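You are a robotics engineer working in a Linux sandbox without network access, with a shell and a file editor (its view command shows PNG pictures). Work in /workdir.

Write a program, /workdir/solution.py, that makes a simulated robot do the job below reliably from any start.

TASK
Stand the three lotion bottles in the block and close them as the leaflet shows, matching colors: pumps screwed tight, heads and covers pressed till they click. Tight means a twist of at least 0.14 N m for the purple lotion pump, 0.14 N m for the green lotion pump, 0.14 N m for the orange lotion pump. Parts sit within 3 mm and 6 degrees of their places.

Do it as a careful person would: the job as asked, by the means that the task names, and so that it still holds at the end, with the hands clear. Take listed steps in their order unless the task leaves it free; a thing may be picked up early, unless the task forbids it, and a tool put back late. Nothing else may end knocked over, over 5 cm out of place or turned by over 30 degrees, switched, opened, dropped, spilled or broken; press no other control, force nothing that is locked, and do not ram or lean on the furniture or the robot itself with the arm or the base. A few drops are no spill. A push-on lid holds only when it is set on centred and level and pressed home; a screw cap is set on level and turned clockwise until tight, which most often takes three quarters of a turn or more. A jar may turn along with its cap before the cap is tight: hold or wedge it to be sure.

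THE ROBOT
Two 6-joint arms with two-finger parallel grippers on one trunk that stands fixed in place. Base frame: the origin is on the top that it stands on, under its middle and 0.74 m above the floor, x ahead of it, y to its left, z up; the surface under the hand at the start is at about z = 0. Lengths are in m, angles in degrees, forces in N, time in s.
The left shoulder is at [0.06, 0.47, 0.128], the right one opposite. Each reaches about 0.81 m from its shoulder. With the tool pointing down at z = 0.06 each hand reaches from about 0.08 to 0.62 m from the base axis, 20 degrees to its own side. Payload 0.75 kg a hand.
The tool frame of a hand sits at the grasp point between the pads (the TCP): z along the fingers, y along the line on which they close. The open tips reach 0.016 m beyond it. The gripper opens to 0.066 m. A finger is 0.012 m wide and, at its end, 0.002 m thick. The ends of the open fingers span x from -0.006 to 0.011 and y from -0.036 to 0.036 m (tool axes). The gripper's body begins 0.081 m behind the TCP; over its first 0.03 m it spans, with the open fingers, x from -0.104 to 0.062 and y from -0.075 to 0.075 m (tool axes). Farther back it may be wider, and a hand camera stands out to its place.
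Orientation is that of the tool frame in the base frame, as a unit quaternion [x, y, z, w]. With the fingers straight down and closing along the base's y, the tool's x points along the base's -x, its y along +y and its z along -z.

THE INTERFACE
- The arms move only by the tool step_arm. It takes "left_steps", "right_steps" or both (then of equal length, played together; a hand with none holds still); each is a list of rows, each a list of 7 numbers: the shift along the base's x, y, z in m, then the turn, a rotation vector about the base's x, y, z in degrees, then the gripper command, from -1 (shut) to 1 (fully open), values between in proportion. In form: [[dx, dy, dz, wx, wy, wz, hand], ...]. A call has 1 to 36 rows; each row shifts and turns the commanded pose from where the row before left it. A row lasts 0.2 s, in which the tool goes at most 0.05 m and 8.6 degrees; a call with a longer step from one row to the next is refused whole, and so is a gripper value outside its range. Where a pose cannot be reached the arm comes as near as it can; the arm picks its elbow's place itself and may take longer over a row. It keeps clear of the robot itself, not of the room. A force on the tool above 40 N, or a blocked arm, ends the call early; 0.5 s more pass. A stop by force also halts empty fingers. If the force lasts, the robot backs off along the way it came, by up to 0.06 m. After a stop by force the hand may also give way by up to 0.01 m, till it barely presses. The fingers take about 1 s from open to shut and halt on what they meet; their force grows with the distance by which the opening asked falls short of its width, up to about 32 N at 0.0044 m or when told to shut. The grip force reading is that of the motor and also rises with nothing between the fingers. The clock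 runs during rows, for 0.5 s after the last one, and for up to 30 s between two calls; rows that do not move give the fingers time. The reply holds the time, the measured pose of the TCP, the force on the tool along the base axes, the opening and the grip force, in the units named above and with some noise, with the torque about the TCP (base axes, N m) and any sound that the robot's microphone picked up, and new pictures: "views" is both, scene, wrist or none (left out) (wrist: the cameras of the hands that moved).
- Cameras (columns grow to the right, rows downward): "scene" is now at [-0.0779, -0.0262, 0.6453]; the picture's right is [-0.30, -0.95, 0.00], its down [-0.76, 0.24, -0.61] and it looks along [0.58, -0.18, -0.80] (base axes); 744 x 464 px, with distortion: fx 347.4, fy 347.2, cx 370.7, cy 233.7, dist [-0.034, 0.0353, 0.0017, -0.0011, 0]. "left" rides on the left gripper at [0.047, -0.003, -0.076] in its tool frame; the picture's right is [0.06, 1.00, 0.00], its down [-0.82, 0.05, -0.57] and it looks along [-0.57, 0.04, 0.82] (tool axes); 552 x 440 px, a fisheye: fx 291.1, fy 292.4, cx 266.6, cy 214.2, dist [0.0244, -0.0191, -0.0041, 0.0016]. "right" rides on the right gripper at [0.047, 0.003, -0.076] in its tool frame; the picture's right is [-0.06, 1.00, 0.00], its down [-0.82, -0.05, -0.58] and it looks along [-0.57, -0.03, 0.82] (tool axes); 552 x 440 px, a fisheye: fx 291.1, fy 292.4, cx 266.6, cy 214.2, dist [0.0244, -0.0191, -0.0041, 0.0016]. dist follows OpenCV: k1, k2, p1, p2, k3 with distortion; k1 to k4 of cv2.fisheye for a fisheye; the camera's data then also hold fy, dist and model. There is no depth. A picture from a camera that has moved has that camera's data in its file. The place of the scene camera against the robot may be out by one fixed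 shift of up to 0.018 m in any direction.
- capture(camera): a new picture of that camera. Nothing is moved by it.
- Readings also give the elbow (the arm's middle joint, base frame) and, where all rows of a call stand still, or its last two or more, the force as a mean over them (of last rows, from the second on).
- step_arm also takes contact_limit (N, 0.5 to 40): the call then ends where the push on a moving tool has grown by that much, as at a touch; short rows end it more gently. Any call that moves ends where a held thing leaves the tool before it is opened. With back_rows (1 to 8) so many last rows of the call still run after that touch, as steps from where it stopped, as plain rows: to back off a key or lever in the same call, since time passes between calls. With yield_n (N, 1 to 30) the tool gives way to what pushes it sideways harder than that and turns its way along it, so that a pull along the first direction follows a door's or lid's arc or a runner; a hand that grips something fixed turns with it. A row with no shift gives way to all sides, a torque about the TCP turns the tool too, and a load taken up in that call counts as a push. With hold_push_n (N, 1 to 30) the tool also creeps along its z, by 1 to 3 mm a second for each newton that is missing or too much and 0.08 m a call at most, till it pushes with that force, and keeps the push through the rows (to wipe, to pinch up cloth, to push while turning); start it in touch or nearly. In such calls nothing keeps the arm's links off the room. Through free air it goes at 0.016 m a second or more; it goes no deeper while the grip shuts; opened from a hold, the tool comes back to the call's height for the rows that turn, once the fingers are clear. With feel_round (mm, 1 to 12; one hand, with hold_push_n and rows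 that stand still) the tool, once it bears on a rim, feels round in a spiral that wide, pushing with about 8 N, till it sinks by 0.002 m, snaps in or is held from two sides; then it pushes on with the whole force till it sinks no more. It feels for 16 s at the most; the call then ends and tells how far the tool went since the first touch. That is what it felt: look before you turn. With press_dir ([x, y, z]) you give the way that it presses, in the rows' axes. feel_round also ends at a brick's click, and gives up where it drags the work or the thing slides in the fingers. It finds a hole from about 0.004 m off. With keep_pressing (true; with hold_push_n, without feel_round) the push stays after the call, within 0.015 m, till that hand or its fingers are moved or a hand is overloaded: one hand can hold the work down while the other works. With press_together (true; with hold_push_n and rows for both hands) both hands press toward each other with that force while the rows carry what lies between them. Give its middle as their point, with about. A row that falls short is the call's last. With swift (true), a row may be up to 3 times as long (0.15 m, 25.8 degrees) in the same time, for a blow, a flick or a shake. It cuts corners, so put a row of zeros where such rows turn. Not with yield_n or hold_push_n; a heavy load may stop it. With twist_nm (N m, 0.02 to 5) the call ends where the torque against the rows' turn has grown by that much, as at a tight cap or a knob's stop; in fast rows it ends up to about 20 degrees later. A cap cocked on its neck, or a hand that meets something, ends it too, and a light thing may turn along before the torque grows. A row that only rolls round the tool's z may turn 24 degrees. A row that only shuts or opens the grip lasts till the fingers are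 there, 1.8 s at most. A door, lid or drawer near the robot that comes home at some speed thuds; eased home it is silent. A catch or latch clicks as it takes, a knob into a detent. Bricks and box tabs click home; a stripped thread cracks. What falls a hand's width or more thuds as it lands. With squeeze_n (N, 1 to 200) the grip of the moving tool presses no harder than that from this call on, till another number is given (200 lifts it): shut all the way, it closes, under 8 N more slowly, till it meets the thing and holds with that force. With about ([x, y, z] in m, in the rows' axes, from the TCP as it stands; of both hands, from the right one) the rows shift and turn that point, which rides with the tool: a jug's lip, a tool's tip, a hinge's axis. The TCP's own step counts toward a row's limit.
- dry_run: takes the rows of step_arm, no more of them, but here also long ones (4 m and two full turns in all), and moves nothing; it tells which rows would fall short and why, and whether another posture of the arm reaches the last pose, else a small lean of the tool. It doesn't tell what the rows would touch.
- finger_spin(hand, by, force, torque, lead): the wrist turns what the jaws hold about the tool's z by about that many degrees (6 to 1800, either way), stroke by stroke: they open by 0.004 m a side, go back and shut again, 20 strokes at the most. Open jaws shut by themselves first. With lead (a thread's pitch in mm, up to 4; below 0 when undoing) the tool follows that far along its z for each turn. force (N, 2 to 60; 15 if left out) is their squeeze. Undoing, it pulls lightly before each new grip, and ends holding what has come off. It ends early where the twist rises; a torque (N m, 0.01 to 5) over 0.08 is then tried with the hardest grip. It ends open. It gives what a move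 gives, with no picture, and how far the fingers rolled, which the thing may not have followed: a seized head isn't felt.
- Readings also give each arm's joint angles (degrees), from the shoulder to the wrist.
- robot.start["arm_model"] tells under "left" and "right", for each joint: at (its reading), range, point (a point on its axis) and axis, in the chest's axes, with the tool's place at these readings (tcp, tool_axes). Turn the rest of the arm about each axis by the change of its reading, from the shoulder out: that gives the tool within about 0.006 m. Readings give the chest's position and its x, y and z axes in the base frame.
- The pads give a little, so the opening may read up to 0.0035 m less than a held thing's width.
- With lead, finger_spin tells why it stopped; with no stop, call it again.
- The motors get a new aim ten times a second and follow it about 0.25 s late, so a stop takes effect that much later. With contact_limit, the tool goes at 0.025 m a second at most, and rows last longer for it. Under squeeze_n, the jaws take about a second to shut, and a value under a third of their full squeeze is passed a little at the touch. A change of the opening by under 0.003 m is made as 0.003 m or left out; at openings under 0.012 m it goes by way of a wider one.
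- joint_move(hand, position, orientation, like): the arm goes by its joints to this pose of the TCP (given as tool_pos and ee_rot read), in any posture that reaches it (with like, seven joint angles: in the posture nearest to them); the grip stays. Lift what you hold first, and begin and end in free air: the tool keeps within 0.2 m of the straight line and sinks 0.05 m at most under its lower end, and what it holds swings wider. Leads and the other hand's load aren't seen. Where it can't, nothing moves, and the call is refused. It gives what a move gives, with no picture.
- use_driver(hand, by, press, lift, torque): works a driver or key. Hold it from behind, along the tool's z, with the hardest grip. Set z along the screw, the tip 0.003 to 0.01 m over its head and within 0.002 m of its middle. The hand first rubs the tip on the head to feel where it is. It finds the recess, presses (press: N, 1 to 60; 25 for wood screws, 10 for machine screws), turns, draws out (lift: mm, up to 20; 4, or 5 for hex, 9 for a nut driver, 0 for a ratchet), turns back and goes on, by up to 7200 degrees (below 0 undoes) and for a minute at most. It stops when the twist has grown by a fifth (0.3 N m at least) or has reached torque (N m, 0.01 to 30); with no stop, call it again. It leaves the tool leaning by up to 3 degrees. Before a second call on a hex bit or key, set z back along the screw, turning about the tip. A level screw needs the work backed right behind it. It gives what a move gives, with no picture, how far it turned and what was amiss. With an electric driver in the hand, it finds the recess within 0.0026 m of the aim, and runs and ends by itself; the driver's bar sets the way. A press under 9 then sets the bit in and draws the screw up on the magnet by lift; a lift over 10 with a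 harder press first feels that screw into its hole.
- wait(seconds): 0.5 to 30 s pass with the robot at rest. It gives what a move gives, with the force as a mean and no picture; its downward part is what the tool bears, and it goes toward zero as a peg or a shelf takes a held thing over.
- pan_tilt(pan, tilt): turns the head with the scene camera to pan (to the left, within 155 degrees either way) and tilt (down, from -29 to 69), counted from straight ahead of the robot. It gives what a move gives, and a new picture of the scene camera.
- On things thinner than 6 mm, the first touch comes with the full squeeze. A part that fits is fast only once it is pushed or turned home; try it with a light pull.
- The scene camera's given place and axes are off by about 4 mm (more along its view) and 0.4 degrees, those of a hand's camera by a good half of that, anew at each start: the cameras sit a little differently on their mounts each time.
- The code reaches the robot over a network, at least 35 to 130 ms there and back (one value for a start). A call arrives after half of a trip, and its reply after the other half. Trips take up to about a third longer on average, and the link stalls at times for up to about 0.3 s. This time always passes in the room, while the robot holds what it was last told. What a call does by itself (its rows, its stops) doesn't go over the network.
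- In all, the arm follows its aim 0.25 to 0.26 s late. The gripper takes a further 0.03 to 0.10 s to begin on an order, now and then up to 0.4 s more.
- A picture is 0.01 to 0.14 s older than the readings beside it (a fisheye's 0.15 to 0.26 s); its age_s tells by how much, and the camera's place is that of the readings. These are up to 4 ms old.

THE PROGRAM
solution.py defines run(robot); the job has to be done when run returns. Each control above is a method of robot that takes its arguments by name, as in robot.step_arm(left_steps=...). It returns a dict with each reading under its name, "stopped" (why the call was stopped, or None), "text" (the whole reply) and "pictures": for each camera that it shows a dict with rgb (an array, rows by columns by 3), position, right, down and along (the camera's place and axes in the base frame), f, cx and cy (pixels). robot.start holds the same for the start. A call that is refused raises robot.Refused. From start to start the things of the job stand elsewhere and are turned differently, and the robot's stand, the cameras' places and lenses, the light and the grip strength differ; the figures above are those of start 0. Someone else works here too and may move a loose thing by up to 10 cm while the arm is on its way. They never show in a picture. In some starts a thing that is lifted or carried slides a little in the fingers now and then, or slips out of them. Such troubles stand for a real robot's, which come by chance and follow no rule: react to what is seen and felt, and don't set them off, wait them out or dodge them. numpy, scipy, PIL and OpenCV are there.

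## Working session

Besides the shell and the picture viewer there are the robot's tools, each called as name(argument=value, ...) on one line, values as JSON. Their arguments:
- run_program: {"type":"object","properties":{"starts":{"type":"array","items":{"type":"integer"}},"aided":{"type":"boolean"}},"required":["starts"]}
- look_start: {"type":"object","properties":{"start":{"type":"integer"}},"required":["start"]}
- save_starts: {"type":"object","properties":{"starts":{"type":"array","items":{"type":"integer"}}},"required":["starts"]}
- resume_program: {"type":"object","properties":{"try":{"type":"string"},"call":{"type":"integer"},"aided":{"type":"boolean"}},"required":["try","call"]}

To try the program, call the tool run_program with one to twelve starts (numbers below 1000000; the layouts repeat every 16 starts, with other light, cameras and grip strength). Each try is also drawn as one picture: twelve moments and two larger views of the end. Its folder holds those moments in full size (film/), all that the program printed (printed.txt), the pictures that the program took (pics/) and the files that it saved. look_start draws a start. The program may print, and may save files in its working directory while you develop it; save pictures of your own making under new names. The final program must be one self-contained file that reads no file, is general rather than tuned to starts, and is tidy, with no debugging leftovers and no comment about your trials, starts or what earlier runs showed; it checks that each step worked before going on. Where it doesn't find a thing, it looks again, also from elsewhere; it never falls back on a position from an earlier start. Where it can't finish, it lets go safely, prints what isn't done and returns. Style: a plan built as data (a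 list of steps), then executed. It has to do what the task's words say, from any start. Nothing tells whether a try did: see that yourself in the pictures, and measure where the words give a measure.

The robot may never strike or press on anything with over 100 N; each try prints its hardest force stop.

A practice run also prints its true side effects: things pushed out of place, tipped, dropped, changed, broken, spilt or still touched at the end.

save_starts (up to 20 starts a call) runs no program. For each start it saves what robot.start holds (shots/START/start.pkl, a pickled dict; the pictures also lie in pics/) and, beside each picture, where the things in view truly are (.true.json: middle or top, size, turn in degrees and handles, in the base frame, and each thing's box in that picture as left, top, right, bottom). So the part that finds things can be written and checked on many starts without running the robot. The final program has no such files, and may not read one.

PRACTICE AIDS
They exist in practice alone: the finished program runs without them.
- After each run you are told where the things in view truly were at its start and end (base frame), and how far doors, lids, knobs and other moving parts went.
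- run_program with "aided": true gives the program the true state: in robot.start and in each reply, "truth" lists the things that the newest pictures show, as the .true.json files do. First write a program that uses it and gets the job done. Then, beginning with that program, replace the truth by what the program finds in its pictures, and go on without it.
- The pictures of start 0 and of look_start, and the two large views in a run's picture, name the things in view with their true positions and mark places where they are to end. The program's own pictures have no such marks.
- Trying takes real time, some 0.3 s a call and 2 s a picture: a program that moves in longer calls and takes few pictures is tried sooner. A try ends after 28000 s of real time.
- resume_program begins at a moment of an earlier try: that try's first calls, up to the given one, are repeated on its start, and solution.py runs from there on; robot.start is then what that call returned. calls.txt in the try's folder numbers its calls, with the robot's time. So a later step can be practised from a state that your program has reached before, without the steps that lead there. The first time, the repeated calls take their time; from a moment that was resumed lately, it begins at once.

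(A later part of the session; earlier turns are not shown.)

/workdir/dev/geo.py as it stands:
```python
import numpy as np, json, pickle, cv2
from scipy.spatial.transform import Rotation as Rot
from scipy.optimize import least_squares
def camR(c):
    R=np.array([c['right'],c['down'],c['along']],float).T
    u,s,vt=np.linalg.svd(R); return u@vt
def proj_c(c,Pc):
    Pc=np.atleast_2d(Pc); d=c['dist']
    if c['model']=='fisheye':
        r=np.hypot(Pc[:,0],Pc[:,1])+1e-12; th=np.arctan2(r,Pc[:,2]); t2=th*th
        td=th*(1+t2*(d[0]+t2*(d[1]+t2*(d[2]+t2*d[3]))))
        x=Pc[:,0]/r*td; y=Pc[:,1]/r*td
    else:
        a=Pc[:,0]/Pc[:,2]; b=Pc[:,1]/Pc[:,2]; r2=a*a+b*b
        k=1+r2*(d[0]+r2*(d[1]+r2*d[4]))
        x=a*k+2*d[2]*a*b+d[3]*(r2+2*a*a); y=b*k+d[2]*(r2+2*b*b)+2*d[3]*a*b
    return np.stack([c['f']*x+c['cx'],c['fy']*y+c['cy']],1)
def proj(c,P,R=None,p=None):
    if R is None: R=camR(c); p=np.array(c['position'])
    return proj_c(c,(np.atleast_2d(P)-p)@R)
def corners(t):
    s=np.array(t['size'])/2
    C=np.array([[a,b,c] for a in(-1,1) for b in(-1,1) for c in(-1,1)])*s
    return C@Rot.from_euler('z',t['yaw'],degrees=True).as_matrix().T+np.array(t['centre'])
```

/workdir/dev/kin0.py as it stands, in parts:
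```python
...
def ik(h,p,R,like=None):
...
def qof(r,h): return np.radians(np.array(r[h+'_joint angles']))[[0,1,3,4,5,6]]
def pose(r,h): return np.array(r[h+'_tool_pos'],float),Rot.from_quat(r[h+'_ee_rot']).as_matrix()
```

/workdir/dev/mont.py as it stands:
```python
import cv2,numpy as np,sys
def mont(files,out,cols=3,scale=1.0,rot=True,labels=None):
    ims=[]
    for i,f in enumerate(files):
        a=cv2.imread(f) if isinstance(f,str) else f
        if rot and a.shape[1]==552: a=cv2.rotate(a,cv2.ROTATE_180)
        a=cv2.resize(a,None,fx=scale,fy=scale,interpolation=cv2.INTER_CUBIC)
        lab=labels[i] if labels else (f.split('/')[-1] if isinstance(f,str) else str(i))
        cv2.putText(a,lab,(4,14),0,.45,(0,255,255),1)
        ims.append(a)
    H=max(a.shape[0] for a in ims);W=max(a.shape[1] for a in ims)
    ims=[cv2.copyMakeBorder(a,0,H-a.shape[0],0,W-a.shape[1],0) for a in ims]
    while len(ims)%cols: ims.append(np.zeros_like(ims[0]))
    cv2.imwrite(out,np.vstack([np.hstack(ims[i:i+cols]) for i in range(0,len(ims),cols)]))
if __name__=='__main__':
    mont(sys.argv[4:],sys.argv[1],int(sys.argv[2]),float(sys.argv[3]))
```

run_program(starts=[0,2,13], aided=true)

```text
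start 0: the program ran to its end; ended at 349 s after 250 calls; force stops 0; side effects: none; picture: runs/004_start0/film.png
truly, at the start (base frame, m): capping block middle [0.346, -0.01, 0.027], turned -90.0 degrees; purple lotion bottle middle [0.354, 0.173, 0.053], turned 0.0 degrees; green lotion bottle middle [0.25, 0.14, 0.053], turned 152.0 degrees; orange lotion bottle middle [0.455, 0.184, 0.053], turned 101.0 degrees; purple lotion pump middle [0.166, -0.206, 0.025], turned -126.0 degrees; purple pump head middle [0.206, -0.121, 0.019], turned 6.0 degrees; purple pump cover middle [0.508, -0.35, 0.015], turned -123.0 degrees; green lotion pump middle [0.429, -0.111, 0.025], turned -112.0 degrees; green pump head middle [0.187, 0.158, 0.019], turned 15.0 degrees; green pump cover middle [0.34, -0.339, 0.028], turned -132.0 degrees; orange lotion pump middle [0.336, -0.21, 0.066], turned -90.0 degrees; orange pump head middle [0.26, -0.088, 0.019], turned 154.0 degrees; orange pump cover middle [0.076, -0.173, 0.018], turned -45.0 degrees; white prep board middle [0.326, -0.01, 0.005], turned -90.0 degrees; pump rack middle [0.336, -0.21, 0.043], turned -90.0 degrees; capping leaflet middle [0.599, -0.013, 0.133], turned -89.0 degrees
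truly, at the end (base frame, m): capping block middle [0.346, -0.01, 0.027], turned -90.0 degrees; purple lotion bottle middle [0.354, 0.173, 0.053], turned 0.0 degrees; green lotion bottle middle [0.25, 0.14, 0.053], turned 152.0 degrees; orange lotion bottle middle [0.455, 0.184, 0.053], turned 101.0 degrees; purple lotion pump middle [0.166, -0.206, 0.025], turned -126.0 degrees; purple pump head middle [0.206, -0.121, 0.019], turned 6.0 degrees; purple pump cover middle [0.508, -0.35, 0.015], turned -123.0 degrees; green lotion pump middle [0.429, -0.111, 0.025], turned -112.0 degrees; green pump head middle [0.187, 0.158, 0.019], turned 15.0 degrees; green pump cover middle [0.34, -0.339, 0.028], turned -132.0 degrees; orange lotion pump middle [0.336, -0.21, 0.066], turned -90.0 degrees; orange pump head middle [0.26, -0.088, 0.019], turned 154.0 degrees; orange pump cover middle [0.076, -0.173, 0.018], turned -45.0 degrees; guest towel middle [0.296, -0.503, 0.019], its own corners [[0.24, -0.394, 0.003], [0.224, -0.532, 0.019], [0.186, -0.612, 0.007], [0.314, -0.406, 0.05]], 33% lying open; pump rack middle [0.336, -0.21, 0.043], turned -90.0 degrees
219 step_arm ['hardest press of base, trunk or arm so far: 65 N']
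   >> 220 step_arm ['hardest press of base, trunk or arm so far: 65 N']
   >> 221 step_arm ['hardest press of base, trunk or arm so far: 65 N']
   >> 222 step_arm ['hardest press of base, trunk or arm so far: 65 N']
   >> 223 step_arm ['hardest press of base, trunk or arm so far: 65 N']
   >> 224 step_arm ['hardest press of base, trunk or arm so far: 65 N']
   >> 225 step_arm ['hardest press of base, trunk or arm so far: 65 N']
   >> 226 step_arm ['hardest press of base, trunk or arm so far: 65 N']
   >> 227 step_arm ['hardest press of base, trunk or arm so far: 65 N']
   >> 228 step_arm ['hardest press of base, trunk or arm so far: 65 N']
   >> 229 step_arm ['hardest press of base, trunk or arm so far: 65 N']
   >> 230 step_arm ['hardest press of base, trunk or arm so far: 65 N']
   >> 231 step_arm ['hardest press of base, trunk or arm so far: 65 N']
   >> 232 step_arm ['hardest press of base, trunk or arm so far: 65 N']
   >> 233 step_arm ['hardest press of base, trunk or arm so far: 65 N']
   >> 234 step_arm ['hardest press of base, trunk or arm so far: 65 N']
   >> 235 step_arm ['hardest press of base, trunk or arm so far: 65 N']
   >> 236 step_arm ['hardest press of base, trunk or arm so far: 65 N']
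   >> 237 step_arm ['hardest press of base, trunk or arm so far: 65 N']
   >> 238 step_arm ['hardest press of base, trunk or arm so far: 65 N']
   >> 239 step_arm ['hardest press of base, trunk or arm so far: 65 N']
   >> 240 step_arm ['hardest press of base, trunk or arm so far: 65 N']
   >> 241 step_arm ['hardest press of base, trunk or arm so far: 65 N']
   >> 242 step_arm ['hardest press of base, trunk or arm so far: 65 N']
   >> 243 step_arm ['hardest press of base, trunk or arm so far: 65 N']
   >> 244 step_arm ['hardest press of base, trunk or arm so far: 65 N']
   >> 245 step_arm ['hardest press of base, trunk or arm so far: 65 N']
   >> 246 step_arm ['hardest press of base, trunk or arm so far: 65 N']
   >> 247 step_arm ['hardest press of base, trunk or arm so far: 65 N']
   >> 248 step_arm ['hardest press of base, trunk or arm so far: 65 N']
248 right t=346.4 cmd [ 0.3  -0.1   0.22] err mm [  4.7   0.9 -11.6] rot [-1.   1.1 -0. ] F [3.8, 4.9, 1.8] [0.12, -0.08, 0.03] w 0.0659 0.1
   >> 249 step_arm ['hardest press of base, trunk or arm so far: 65 N']
249 right t=349.2 cmd [ 0.3  -0.42  0.25] err mm [ 4.4 -0.9  2. ] rot [0.3 0.7 0.2] F [4.0, 0.9, 2.0] [0.08, -0.1, 0.0] w 0.0659 0.0

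start 2: the program ran to its end; ended at 352 s after 253 calls; force stops 0; side effects: none; picture: runs/004_start2/film.png
truly, at the start (base frame, m): capping block middle [0.346, 0.09, 0.027], turned -90.0 degrees; purple lotion bottle middle [0.437, 0.162, 0.053], turned 11.0 degrees; green lotion bottle middle [0.237, 0.251, 0.053], turned 85.0 degrees; orange lotion bottle middle [0.455, 0.08, 0.053], turned -86.0 degrees; purple lotion pump middle [0.171, -0.166, 0.016], turned -177.0 degrees; purple pump head middle [0.175, -0.002, 0.019], turned -76.0 degrees; purple pump cover middle [0.39, -0.225, 0.027], turned 161.0 degrees; green lotion pump middle [0.412, -0.085, 0.028], turned 172.0 degrees; green pump head middle [0.145, 0.3, 0.009], turned -87.0 degrees; green pump cover middle [0.303, -0.234, 0.028], turned 138.0 degrees; orange lotion pump middle [0.336, -0.11, 0.066], turned -90.0 degrees; orange pump head middle [0.169, -0.045, 0.019], turned -135.0 degrees; orange pump cover middle [0.163, -0.301, 0.018], turned -83.0 degrees; pump rack middle [0.336, -0.11, 0.043], turned -90.0 degrees; white prep board middle [0.326, 0.09, 0.005], turned -90.0 degrees; guest towel middle [0.296, -0.403, 0.019], its own corners [[0.24, -0.294, 0.003], [0.224, -0.432, 0.019], [0.186, -0.512, 0.007], [0.314, -0.306, 0.05]], 33% lying open
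truly, at the end (base frame, m): capping block middle [0.346, 0.09, 0.027], turned -90.0 degrees; purple lotion bottle middle [0.437, 0.162, 0.053], turned 11.0 degrees; green lotion bottle middle [0.237, 0.251, 0.053], turned 85.0 degrees; orange lotion bottle middle [0.455, 0.08, 0.053], turned -86.0 degrees; purple lotion pump middle [0.171, -0.166, 0.016], turned -177.0 degrees; purple pump head middle [0.175, -0.002, 0.019], turned -76.0 degrees; purple pump cover middle [0.39, -0.225, 0.027], turned 161.0 degrees; green lotion pump middle [0.412, -0.085, 0.028], turned 172.0 degrees; green pump head middle [0.145, 0.3, 0.009], turned -87.0 degrees; green pump cover middle [0.303, -0.234, 0.028], turned 138.0 degrees; orange lotion pump middle [0.336, -0.11, 0.066], turned -90.0 degrees; orange pump head middle [0.169, -0.045, 0.019], turned -135.0 degrees; orange pump cover middle [0.163, -0.301, 0.018], turned -83.0 degrees; guest towel middle [0.296, -0.403, 0.019], its own corners [[0.24, -0.294, 0.003], [0.224, -0.432, 0.019], [0.186, -0.512, 0.007], [0.314, -0.306, 0.05]], 33% lying open; pump rack middle [0.336, -0.11, 0.043], turned -90.0 degrees; white prep board middle [0.326, 0.09, 0.005], turned -90.0 degrees
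.   1.9  0.4] F [1.9, 4.3, 0.1] [-0.08, 0.09, -0.05] w 0.066 0.0
140 right t=231.1 cmd [ 0.28   -0.1512  0.2   ] err mm [ 0.7 -0.2 -3.7] rot [-1.5  1.5  0.8] F [2.6, 2.8, 0.2] [-0.01, -0.14, -0.05] w 0.066 0.0
141 right t=232.7 cmd [ 0.3717 -0.0872  0.2   ] err mm [-3.1 -5.4 -1. ] rot [-1.   1.7  0.6] F [-2.4, -3.2, 0.1] [-0.08, 0.12, 0.04] w 0.066 0.1
142 right t=234.3 cmd [ 0.4094 -0.1827  0.2016] err mm [ 0.5  0.2 -7.6] rot [-0.9  2.3  0.9] F [4.8, 4.1, 0.1] [0.03, -0.12, -0.06] w 0.066 0.1
143 right t=236.4 cmd [ 0.2416 -0.2667  0.2   ] err mm [ 1.5 -0.7 -0. ] rot [0.1 1.3 0.2] F [3.6, 2.9, 1.2] [0.12, -0.08, -0.01] w 0.066 0.1
144 right t=238.8 cmd [ 0.1929 -0.1451  0.2   ] err mm [-0.4 -2.7  5.8] rot [0.7 0.4 0.6] F [0.1, 0.2, 2.3] [-0.11, 0.03, -0.06] w 0.066 0.1
145 right t=241.8 cmd [ 0.2671 -0.0277  0.1722] err mm [-2.7 -3.   0.5] rot [-0.1  0.9 -0.1] F [-4.0, -6.5, -2.2] [0.09, -0.09, -0.01] w 0.066 0.0
146 right t=246.9 cmd [ 0.3524 -0.0751  0.22  ] err mm [ -0.5   1.4 -14.2] rot [-2.7  0.5  0. ] F [3.8, 4.2, 0.6] [-0.13, 0.06, 0.01] w 0.066 0.0
147 right t=253.7 cmd [ 0.2575 -0.2586  0.2091] err mm [-0.2 -0.5  1.2] rot [-1.4  1.8 -0.5] F [2.1, 3.0, 1.8] [-0.02, 0.06, -0.06] w 0.066 0.0
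148 right t=255.9 cmd [ 0.1917 -0.1846  0.2   ] err mm [-4.2 -4.4  0.5] rot [-1.4  1.1  0.8] F [-2.4, -1.7, -1.0] [-0.03, -0.01, 0.06] w 0.066 0.1
149 right t=262.9 cmd [ 0.4085 -0.0103  0.2   ] err mm [-2.7 -5.1 -2.6] rot [-1.6  0.2 -0.7] F [-2.6, -4.0, -0.9] [-0.05, 0.16, 0.02] w 0.066 0.0
150 right t=265.4 cmd [ 0.2154 -0.0984  0.2316] err mm [-0.   2.  -5.5] rot [-0.9 -0.3 -0.8] F [0.8, 4.2, 1.1] [0.09, 0.05, 0.07] w 0.066 0.1
151 right t=270.4 cmd [ 0.3522 -0.15    0.2193] err mm [-2.6 -2.5  0.9] rot [-0.4  1.4  0.4] F [-2.8, -2.6, -2.7] [0.09, -0.07, -0.01] w 0.066 0.0
152 right t=271.2 cmd [ 0.3522 -0.15    0.22  ] err mm [-2.5 -2.5  0.3] rot [-0.4  1.4  0.4] F [-2.7, -3.0, -2.8] [0.06, -0.08, -0.05] w 0.066 0.0
153 right t=274.1 cmd [ 0.3  -0.1   0.22] err mm [-0.6 -2.8  0.5] rot [ 0.6  0.2 -0. ] F [-1.9, -4.5, -3.3] [0.1, -0.05, 0.05] w 0.066 0.1
154 right t=275.3 cmd [ 0.33 -0.06  0.16] err mm [-4.8 -4.4 -0.2] rot [ 0.   0.6 -0.1] F [-3.3, -5.0, -1.1] [-0.08, 0.09, -0.03] w 0.066 0.1
251 right t=349.4 cmd [ 0.3  -0.1   0.22] err mm [  3.8   1.9 -11.5] rot [-0.5  0.9 -0.1] F [3.6, 5.6, 2.0] [0.1, -0.07, 0.05] w 0.066 0.1
252 right t=352.2 cmd [ 0.3  -0.42  0.25] err mm [3.4 1.9 1.7] rot [ 0.6  0.7 -0.1] F [4.8, 1.6, 1.5] [0.02, 0.04, -0.02] w 0.066 0.1

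start 13: the program ran to its end; ended at 373 s after 253 calls; force stops 0; side effects: none; picture: runs/004_start13/film.png
truly, at the start (base frame, m): capping block middle [0.316, 0.075, 0.027], turned -89.0 degrees; purple lotion bottle middle [0.433, 0.201, 0.053], turned 82.0 degrees; green lotion bottle middle [0.226, 0.248, 0.053], turned 79.0 degrees; orange lotion bottle middle [0.337, 0.264, 0.053], turned -160.0 degrees; purple lotion pump middle [0.168, -0.184, 0.025], turned -129.0 degrees; purple pump head middle [0.23, 0.074, 0.019], turned 78.0 degrees; purple pump cover middle [0.448, -0.219, 0.027], turned 76.0 degrees; green lotion pump middle [0.407, 0.057, 0.025], turned -169.0 degrees; green pump head middle [0.179, 0.324, 0.019], turned -148.0 degrees; green pump cover middle [0.311, -0.227, 0.028], turned -104.0 degrees; orange lotion pump middle [0.336, -0.11, 0.066], turned -90.0 degrees; orange pump head middle [0.195, -0.017, 0.019], turned 73.0 degrees; orange pump cover middle [0.176, -0.294, 0.018], turned 4.0 degrees; pump rack middle [0.336, -0.11, 0.043], turned -90.0 degrees; white prep board middle [0.326, 0.09, 0.005], turned -90.0 degrees; capping leaflet middle [0.593, 0.09, 0.133], turned -90.0 degrees
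truly, at the end (base frame, m): capping block middle [0.316, 0.075, 0.027], turned -89.0 degrees; purple lotion bottle middle [0.433, 0.201, 0.053], turned 82.0 degrees; green lotion bottle middle [0.226, 0.248, 0.053], turned 79.0 degrees; orange lotion bottle middle [0.337, 0.264, 0.053], turned -160.0 degrees; purple lotion pump middle [0.168, -0.184, 0.025], turned -129.0 degrees; purple pump head middle [0.23, 0.074, 0.019], turned 78.0 degrees; purple pump cover middle [0.448, -0.219, 0.027], turned 76.0 degrees; green lotion pump middle [0.407, 0.057, 0.025], turned -169.0 degrees; green pump head middle [0.179, 0.324, 0.019], turned -148.0 degrees; green pump cover middle [0.311, -0.227, 0.028], turned -104.0 degrees; orange lotion pump middle [0.336, -0.11, 0.066], turned -90.0 degrees; orange pump head middle [0.195, -0.017, 0.019], turned 73.0 degrees; orange pump cover middle [0.176, -0.294, 0.018], turned 4.0 degrees; guest towel middle [0.296, -0.403, 0.019], its own corners [[0.24, -0.294, 0.003], [0.224, -0.432, 0.019], [0.186, -0.512, 0.007], [0.314, -0.306, 0.05]], 33% lying open; pump rack middle [0.336, -0.11, 0.043], turned -90.0 degrees; white prep board middle [0.326, 0.09, 0.005], turned -90.0 degrees
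0.4] F [0.0, 1.8, -1.0] [0.04, 0.04, 0.01] w 0.0661 0.2
140 right t=240.2 cmd [0.3351 0.0315 0.2077] err mm [-0.6  0.2 -1.8] rot [0.1 0.3 0.8] F [-3.4, -6.8, -2.1] [0.11, -0.14, 0.02] w 0.0661 0.0
141 right t=242.0 cmd [ 0.3304 -0.0902  0.2016] err mm [ -0.6  -0.2 -10.9] rot [-1.2  1.1  0.8] F [2.9, 4.6, 2.3] [-0.09, 0.13, 0.0] w 0.0661 0.1
142 right t=245.0 cmd [ 0.319  -0.1005  0.2   ] err mm [-0.4  1.4 -8.3] rot [-1.   1.9  1. ] F [3.0, 2.5, 0.1] [-0.11, 0.06, 0.05] w 0.0661 0.1
143 right t=252.2 cmd [ 0.3639 -0.0286  0.2219] err mm [ 0.3 -1.6 -0.8] rot [-1.8  0.2  0.4] F [-4.5, -2.6, -1.4] [0.05, -0.09, -0.04] w 0.0661 0.0
144 right t=258.7 cmd [0.187  0.0571 0.2   ] err mm [ 1.1 -2.5 -0.3] rot [-0.1  1.1 -0.1] F [-0.8, -6.6, -2.1] [0.15, 0.02, -0.02] w 0.0661 0.0
145 right t=262.9 cmd [0.259  0.0603 0.2076] err mm [ -0.5   1.  -16.2] rot [-3.6  1.5 -0.3] F [1.9, 5.8, 1.0] [-0.15, 0.06, -0.05] w 0.0661 0.1
146 right t=265.3 cmd [ 0.3973 -0.0211  0.2187] err mm [-0.2 -2.5 -0.3] rot [-1.3  1.   0.6] F [-4.7, -6.4, -3.0] [0.08, -0.11, -0.01] w 0.0661 0.0
147 right t=271.9 cmd [ 0.3131 -0.0443  0.222 ] err mm [  2.4   0.8 -10.3] rot [-1.9 -0.1 -0.7] F [3.1, 4.2, 0.9] [-0.13, 0.08, -0.03] w 0.0661 0.1
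148 right t=277.7 cmd [0.1913 0.0404 0.197 ] err mm [ 2.  -0.6 -0.2] rot [-0.5  1.1 -0.5] F [-2.3, -8.7, -2.6] [0.14, -0.06, -0.03] w 0.0661 0.0
149 right t=282.1 cmd [0.2702 0.0346 0.1672] err mm [-0.3 -0.8 -3.2] rot [-0.6 -0.4  0. ] F [1.2, 3.1, 2.1] [-0.15, 0.03, -0.03] w 0.0661 0.0
150 right t=285.9 cmd [ 0.4067 -0.0292  0.2304] err mm [  2.2   2.9 -19.3] rot [-3.1  1.2 -0.2] F [4.0, 4.5, 1.6] [-0.13, 0.1, 0.05] w 0.0661 0.1
151 right t=288.5 cmd [ 0.272  -0.1619  0.2332] err mm [ 3.4  0.8 -2.8] rot [-1.1  0.3 -0.8] F [2.4, 2.7, 1.2] [-0.12, 0.12, -0.02] w 0.0661 0.0
152 right t=289.3 cmd [ 0.272  -0.1619  0.22  ] err mm [3.  0.7 2.5] rot [-0.6 -0.2 -0.5] F [1.0, 1.9, 1.4] [-0.11, 0.11, -0.02] w 0.0661 0.0
153 right t=292.4 cmd [ 0.3  -0.1   0.22] err mm [ 0.8 -0.8  1.7] rot [ 0.5 -0.1 -0.2] F [-2.4, -4.7, -2.3] [0.09, -0.1, -0.04] w 0.0661 0.1
154 right t=293.6 cmd [ 0.33 -0.06  0.16] err mm [-1.5 -4.   2.1] rot [-0.   0.5 -0.1] F [-3.5, -4.5, -1.3] [-0.11, 0.12, -0.05] w 0.0661 0.0
251 right t=369.8 cmd [ 0.3  -0.1   0.22] err mm [  3.8   3.4 -10.6] rot [-0.5  0.7 -0. ] F [3.7, 4.4, 0.4] [0.12, -0.07, 0.05] w 0.0661 0.1
252 right t=372.6 cmd [ 0.3  -0.42  0.25] err mm [3.4 2.1 1.9] rot [ 0.4  0.5 -0. ] F [4.0, 0.5, 1.4] [-0.01, 0.12, -0.01] w 0.0661 0.0
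```

```bash
cd /workdir/dev; head -2 ../runs/004_start0/printed.txt | cut -c1-700; grep -n -B2 -m1 -A2 "hardest press" ../runs/004_start0/printed.txt | cut -c1-250; grep -h ">>" ../runs/004_start*/printed.txt | cut -d'[' -f2- | cut -c1-150 | sort | uniq -c | sort -rn | head; cat > t4.py <<'EOF'
from kin0 import *
from geo import *
np.set_printoptions(precision=2,suppress=True,linewidth=200)
L=pickle.load(open('../runs/004_start2/log.pkl','rb'))
h='left';k=0
for i,(n,kw,r,cmd) in enumerate(L):
    if n=='step_arm' and h+'_steps' in kw:
        q=qof(r,h); qc=ik(h,*cmd[h],like=q)
        k+=1
        if k<28 or (k<126 and k%2==0 and k>90): print(i,np.degrees(qc),np.degrees(q-qc),(pose(r,h)[0]-cmd[h][0])*1000,r[h+'_force'])
EOF
python3 t4.py
```

```text
{'stopped': None, 'text': 'every row is in reach', 'every row is in reach': '', 'truth': [{'name': 'capping block', 'centre': [0.346, -0.01, 0.027], 'size': [0.264, 0.1, 0.034], 'yaw': -90.0, 'tilt': 0, 'foot_top_z': [0.01, 0.044]}, {'name': 'purple lotion bottle', 'centre': [0.354, 0.173, 0.053], 'size': [0.042, 0.042, 0.085], 'yaw': 0.0, 'tilt': 0, 'foot_top_z': [0.01, 0.095]}, {'name': 'green lotion bottle', 'centre': [0.25, 0.14, 0.053], 'size': [0.042, 0.042, 0.085], 'yaw': 152.0, 'tilt': 0, 'foot_top_z': [0.01, 0.095]}, {'name': 'orange lotion bottle', 'centre': [0.455, 0.184, 0.053], 'size': [0.042, 0.042, 0.085], 'yaw': 101.0, 'tilt': 0, 'foot_top_z': [0.01, 0.095]}, {'name': 'purple
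1 left t=3.2 cmd [0.3  0.42 0.25] err mm [ 2.4 -0.8  6.9] rot [-0.9  0.8  0.2] F [3.4, -0.5, 2.1] [-0.02, 0.07, 0.01] w 0.0659 0.1
18-18 left t=63.4 cmd [0.3271 0.0801 0.2219] err mm [-2.5  2.4  6. ] rot [-0.3  1.2 -0.1] F [-4.8, 6.5, -2.9] [-0.07, -0.09, -0.01] w 0.0659 0.1
19-19 left t=68.0 cmd [0.3209 0.0974 0.2   ] err mm [-0.6 -0.1 -3.2] rot [1.6 0.3 0.5] F [3.4, -4.6, 0.7] [0.04, 0.03, -0.13] w 0.0659 0.1
20:   >> 20 step_arm ['the left upper arm leant on something, up to 79 N', 'hardest press of base, trunk or arm so far: 65 N', 'stopped in row 9 (left hand): the arm was blocked (upper arm on something outside); the commanded pose is now the measured
21-20 left t=70.2 cmd [0.189  0.2937 0.2184] err mm [ 10.9 -55.9   4.4] rot [-2.2 17.8  6.5] F [2.3, 3.3, -2.7] [0.1, 0.1, 0.05] w 0.0659 0.1
22-   >> 21 step_arm ['the left upper arm leant on something, up to 15 N', 'hardest press of base, trunk or arm so far: 65 N']
    228 'hardest press of base, trunk or arm so far: 65 N']
      1 'the left upper arm leant on something, up to 79 N', 'hardest press of base, trunk or arm so far: 65 N', 'stopped in row 9 (left hand): the arm was bl
      1 'the left upper arm leant on something, up to 15 N', 'hardest press of base, trunk or arm so far: 65 N']
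1 [ 11.77 -21.5  107.55  -0.    93.95   1.77] [-0.87  1.   -2.15  1.1   1.85 -0.57] [ 1.8 -0.3  7. ] [2.7, -1.0, 2.8]
4 [ 60.06  38.35  29.84  -0.   111.8  -54.38] [ -0.46   5.85 -12.34   1.3    7.8    0.78] [0.18 0.34 6.54] [-1.0, 2.7, -0.6]
5 [ 55.31  -2.38 100.52 -11.87  65.38  59.7 ] [-0.01  0.78 -0.82  0.67  0.92 -1.  ] [-0.78 -1.67 -1.5 ] [2.8, -3.9, 0.7]
6 [ 59.33 -31.41 126.68  -5.39  65.41 -93.1 ] [-0.53  1.31 -2.68  0.69  3.29 -0.7 ] [0.55 0.11 7.1 ] [1.2, -1.7, 0.2]
7 [ 34.37 -13.3  112.12   2.32  61.3  -99.54] [-0.27  0.2  -1.62  0.38  3.8  -0.46] [-5.    3.46  4.8 ] [-2.8, 2.1, -1.8]
8 [75.39  4.48 92.16 -3.52 63.65 86.44] [ 0.31 -0.98  0.54 -0.68  0.15  0.46] [-1.72  4.05  4.3 ] [-1.6, 3.0, -1.9]
9 [ 68.    -9.64 107.3   -7.9   63.81 160.18] [ 1.2   1.54 -2.1  -1.8   2.29  1.32] [-0.42 -3.5   1.73] [2.0, -4.0, 0.5]
10 [ 53.95  35.86  42.44  -0.   101.7  163.43] [ 0.65  0.64 -1.84 -1.4   2.1   0.07] [-2.42  1.31  3.89] [-4.5, 7.6, -3.9]
11 [ 62.77   3.79  90.99  -0.    85.21 130.2 ] [ 0.73  1.21 -1.29 -1.3   1.39  1.2 ] [ 0.43 -1.1  -0.94] [2.6, -5.4, 2.7]
12 [57.45 23.1  68.56  0.   88.33 43.32] [ 0.05 -0.8   0.44  0.4   0.17 -0.02] [-3.29  1.6   4.53] [-0.1, 1.7, -0.3]
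13 [ 15.17  -9.25 112.81  41.97  50.56 152.66] [ 0.63  1.15 -2.31 -3.47  1.94  3.34] [ 1.34 -0.39 -0.92] [4.5, -1.9, 1.4]
14 [  68.4   -39.59  138.69  -37.61   50.96 -146.34] [-16.     9.39  -9.89  24.81   3.04  81.54] [22.62 -4.5  -9.76] [2.6, -2.8, 2.2]
15 [  68.4   -39.59  138.69  -37.61   50.96 -146.34] [ 1.4   0.99 -2.29 -0.39  3.64  0.64] [-0.58 -0.3   7.24] [1.7, -2.1, 1.2]
16 [72.92 12.27 76.73  0.   91.   33.74] [-0.32 -0.77  0.07  0.4   0.3  -0.24] [0.04 3.09 5.06] [-1.1, 5.8, -1.4]
17 [  51.75   38.43   35.16   -0.    106.41 -150.6 ] [ 0.55  3.97 -7.96 -1.    6.19  0.1 ] [-2.21  0.13  4.01] [-5.8, 7.4, -4.1]
18 [ 71.82  22.08  65.62  -6.48  73.35 161.46] [-0.02  2.82 -2.82 -1.32  3.15 -8.06] [  4.65   0.2  -11.24] [2.7, -6.3, 1.3]
19 [ 71.82  22.08  65.62  -6.48  73.35 161.46] [ 0.48  2.62 -2.32 -1.32  2.65  0.74] [  0.65  -1.2  -12.04] [2.1, -6.8, 2.4]
20 [ 62.15  11.44  80.42 -14.77  74.43   8.85] [-0.45  1.36 -1.02  1.57  0.87 -1.15] [-0.51 -2.16 -7.05] [2.2, -2.9, 0.3]
21 [ 56.14  32.54  55.29   0.    92.17 -63.05] [-0.24  1.16 -2.39  0.9   3.23 -0.25] [-2.83  1.93  3.28] [-2.7, 5.3, -1.2]
22 [  58.82   15.7    81.      0.     83.29 -135.09] [ 0.38  2.9  -3.   -0.7   3.81  1.09] [-0.29 -0.5  -5.83] [3.5, -4.9, 2.0]
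23 [  42.46   -6.97  108.51    4.76   33.62 -157.18] [ 0.84  1.77 -2.81 -2.76  4.28  2.78] [-0.1  -2.16 -3.66] [3.2, -4.4, 1.5]
24 [  57.42    8.75   89.03   -0.     82.22 -144.52] [ 0.38  0.65 -1.93 -0.7   3.28  0.72] [-2.07  2.41  5.45] [-3.3, 3.9, -2.9]
25 [ 66.43  35.33  41.24  -0.   103.44  20.71] [-0.53 -0.43  0.06  1.2   0.26 -0.31] [-0.64  2.01  3.53] [-3.7, 9.2, -4.3]
26 [ 74.93  13.01  73.81  -0.    93.17 124.05] [ 0.57  1.49 -1.31 -1.1   1.23  0.45] [-0.33 -2.08 -3.98] [1.8, -5.6, 2.5]
27 [ 26.99  -9.92 115.44  30.04  36.05 -96.99] [-0.59  1.32 -2.24 -0.54  4.05  0.79] [-0.56 -0.15 -1.29] [3.6, -2.2, 1.5]
28 [ 26.99 -10.3  114.3   29.04  37.36 -95.74] [-0.69  1.4  -1.3  -0.04  3.64  0.14] [-1.66  1.65 -7.4 ] [-0.2, -0.1, -3.3]
29 [57.03 16.29 69.76  0.   93.95 17.03] [-0.53 -0.49 -0.16  0.9   0.55 -0.63] [-0.7  2.5  4.5] [-3.6, 4.6, -2.9]
94 [56.63 27.32 64.05  0.   88.63 16.63] [-0.23  1.48 -0.35  1.1   0.47 -0.33] [ -1.3  -0.9 -10.4] [4.7, -6.9, 0.8]
96 [56.63 27.31 63.31  0.   89.38 16.63] [-0.33  1.29  0.39  1.1   0.02 -0.33] [ -1.3   0.6 -13.1] [0.6, -1.2, -1.7]
98 [56.63 27.3  62.56  0.   90.14 16.63] [-0.33  1.3   0.84  1.1  -0.04 -0.33] [ -2.1   1.6 -14.6] [-1.1, 1.1, -2.7]
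100 [56.63 27.31 61.78  0.   90.91 16.63] [-0.33  1.19  0.62  1.1   0.09 -0.33] [ -1.9   1.3 -13.1] [-1.1, 1.5, -1.9]
102 [56.63 27.33 60.98  0.   91.69 16.63] [-0.33  1.17  0.32  1.1   0.21 -0.33] [ -1.5   0.8 -11.4] [-0.4, 1.3, -2.7]
104 [56.63 27.31 61.78  0.   90.91 16.63] [-0.33  1.09 -0.18  1.1   0.59 -0.33] [-0.8  0.4 -8.1] [4.0, -5.7, 1.7]
106 [56.63 27.3  62.56  0.   90.14 16.63] [-0.33  1.1  -0.26  1.1   0.56 -0.33] [-0.8  0.2 -7.3] [4.7, -5.5, 1.8]
108 [56.63 27.31 63.31  0.   89.38 16.63] [-0.33  0.99 -0.21  1.1   0.52 -0.33] [-1.1  0.5 -7.6] [3.7, -5.9, 1.8]
110 [56.63 27.32 64.05  0.   88.63 16.63] [-0.33  0.98 -0.25  1.1   0.57 -0.33] [-0.8  0.  -6.8] [3.7, -6.2, 1.6]
112 [56.63 27.35 64.77  0.   87.88 16.63] [-0.33  0.95 -0.37  1.1   0.62 -0.33] [-1.   0.3 -5.9] [3.7, -5.3, 1.8]
114 [56.63 27.39 65.47  0.   87.14 16.63] [-0.33  0.81 -0.07  1.1   0.46 -0.33] [-1.3  0.8 -6.6] [3.0, -4.5, 1.8]
116 [56.63 27.44 66.15  0.   86.41 16.63] [-0.33  0.76 -0.25  1.1   0.59 -0.43] [-1.2  0.3 -4.7] [4.5, -5.3, 1.6]
118 [56.63 27.51 66.81  0.   85.68 16.63] [-0.33  0.69 -0.31  1.1   0.62 -0.43] [-1.   0.7 -3.7] [3.0, -4.5, 1.7]
120 [56.63 27.44 66.15  0.   86.41 16.63] [-0.33  0.66  0.45  1.1  -0.11 -0.43] [-1.3  1.2 -7.9] [0.0, -1.6, -1.5]
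122 [56.63 27.39 65.47  0.   87.14 16.63] [-0.33  0.71  0.63  1.1   0.16 -0.43] [-1.8  2.1 -8.8] [-2.3, 1.7, -1.8]
124 [56.63 27.35 64.77  0.   87.88 16.63] [-0.33  0.75  0.83  1.1   0.02 -0.43] [ -2.2   2.2 -10.2] [-0.6, 1.5, -2.9]
126 [56.63 27.32 64.05  0.   88.63 16.63] [-0.33  0.78  0.55  1.1   0.07 -0.43] [-1.6  1.6 -8.9] [-1.1, 2.4, -1.6]
```

```bash
cd /workdir/dev; ls . ../runs; cat > t5.py <<'EOF'
from kin0 import *
from geo import *
np.set_printoptions(precision=1,suppress=True,linewidth=200)
L=pickle.load(open('../runs/004_start0/log.pkl','rb'))
for i in (19,20,21):
    n,kw,r,cmd=L[i]; q=qof(r,'left'); print(i,np.degrees(q),np.degrees(ik('left',*cmd['left'],like=q)),r['left_elbow'],r['stopped'])
EOF
python3 t5.py; python3 mont.py ../tmp/a.png 2 1 ../runs/004_start0/film/$(ls ../runs/004_start0/film | sed -n 3p) ../runs/004_start0/pics/003_scene.png; ls ../runs/004_start0/film
```

```text
.:
base0.py
base1.py
geo.py
kin0.py
mont.py
t1.py
t2.py
t3.py
t4.py
zoom.py

../runs:
002_start3
003_start0
004_start0
004_start13
004_start2
19 [ 42.7   0.  106.6  41.1  47.7  88.8] [ 42.1  -0.4 107.3  43.5  47.4  86.2] [0.1039, 0.4291, 0.4279] None
20 [ 60.7 -39.2 131.5  -3.   52.6  96.7] [ 69.3 -56.6 143.5 -21.5  52.9  99.1] [-0.0099, 0.595, 0.3978] stopped in row 9 (left hand): the arm was blocked (upper arm on something outside); the commanded pose is now the measured one
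21 [  68.1   23.1   62.    -9.8   78.8 -110.9] [  67.2   20.9   65.4   -8.6   75.6 -111.5] [0.124, 0.3098, 0.3809] None
00_0s.png
01_17s.png
02_47s.png
03_68s.png
04_91s.png
05_115s.png
06_135s.png
07_168s.png
08_204s.png
09_247s.png
10_310s.png
11_349s.png[ WARN:0@0.013] global loadsave.cpp:275 findDecoder imread_('../runs/004_start0/pics/003_scene.png'): can't open/read file: check file path/integrity
Traceback (most recent call last):
  File "/workdir/dev/mont.py", line 16, in <module>
    mont(sys.argv[4:],sys.argv[1],int(sys.argv[2]),float(sys.argv[3]))
    ~~~~^^^^^^^^^^^^^^^^^^^^^^^^^^^^^^^^^^^^^^^^^^^^^^^^^^^^^^^^^^^^^^
  File "/workdir/dev/mont.py", line 6, in mont
    if rot and a.shape[1]==552: a=cv2.rotate(a,cv2.ROTATE_180)
               ^^^^^^^
AttributeError: 'NoneType' object has no attribute 'shape'
```

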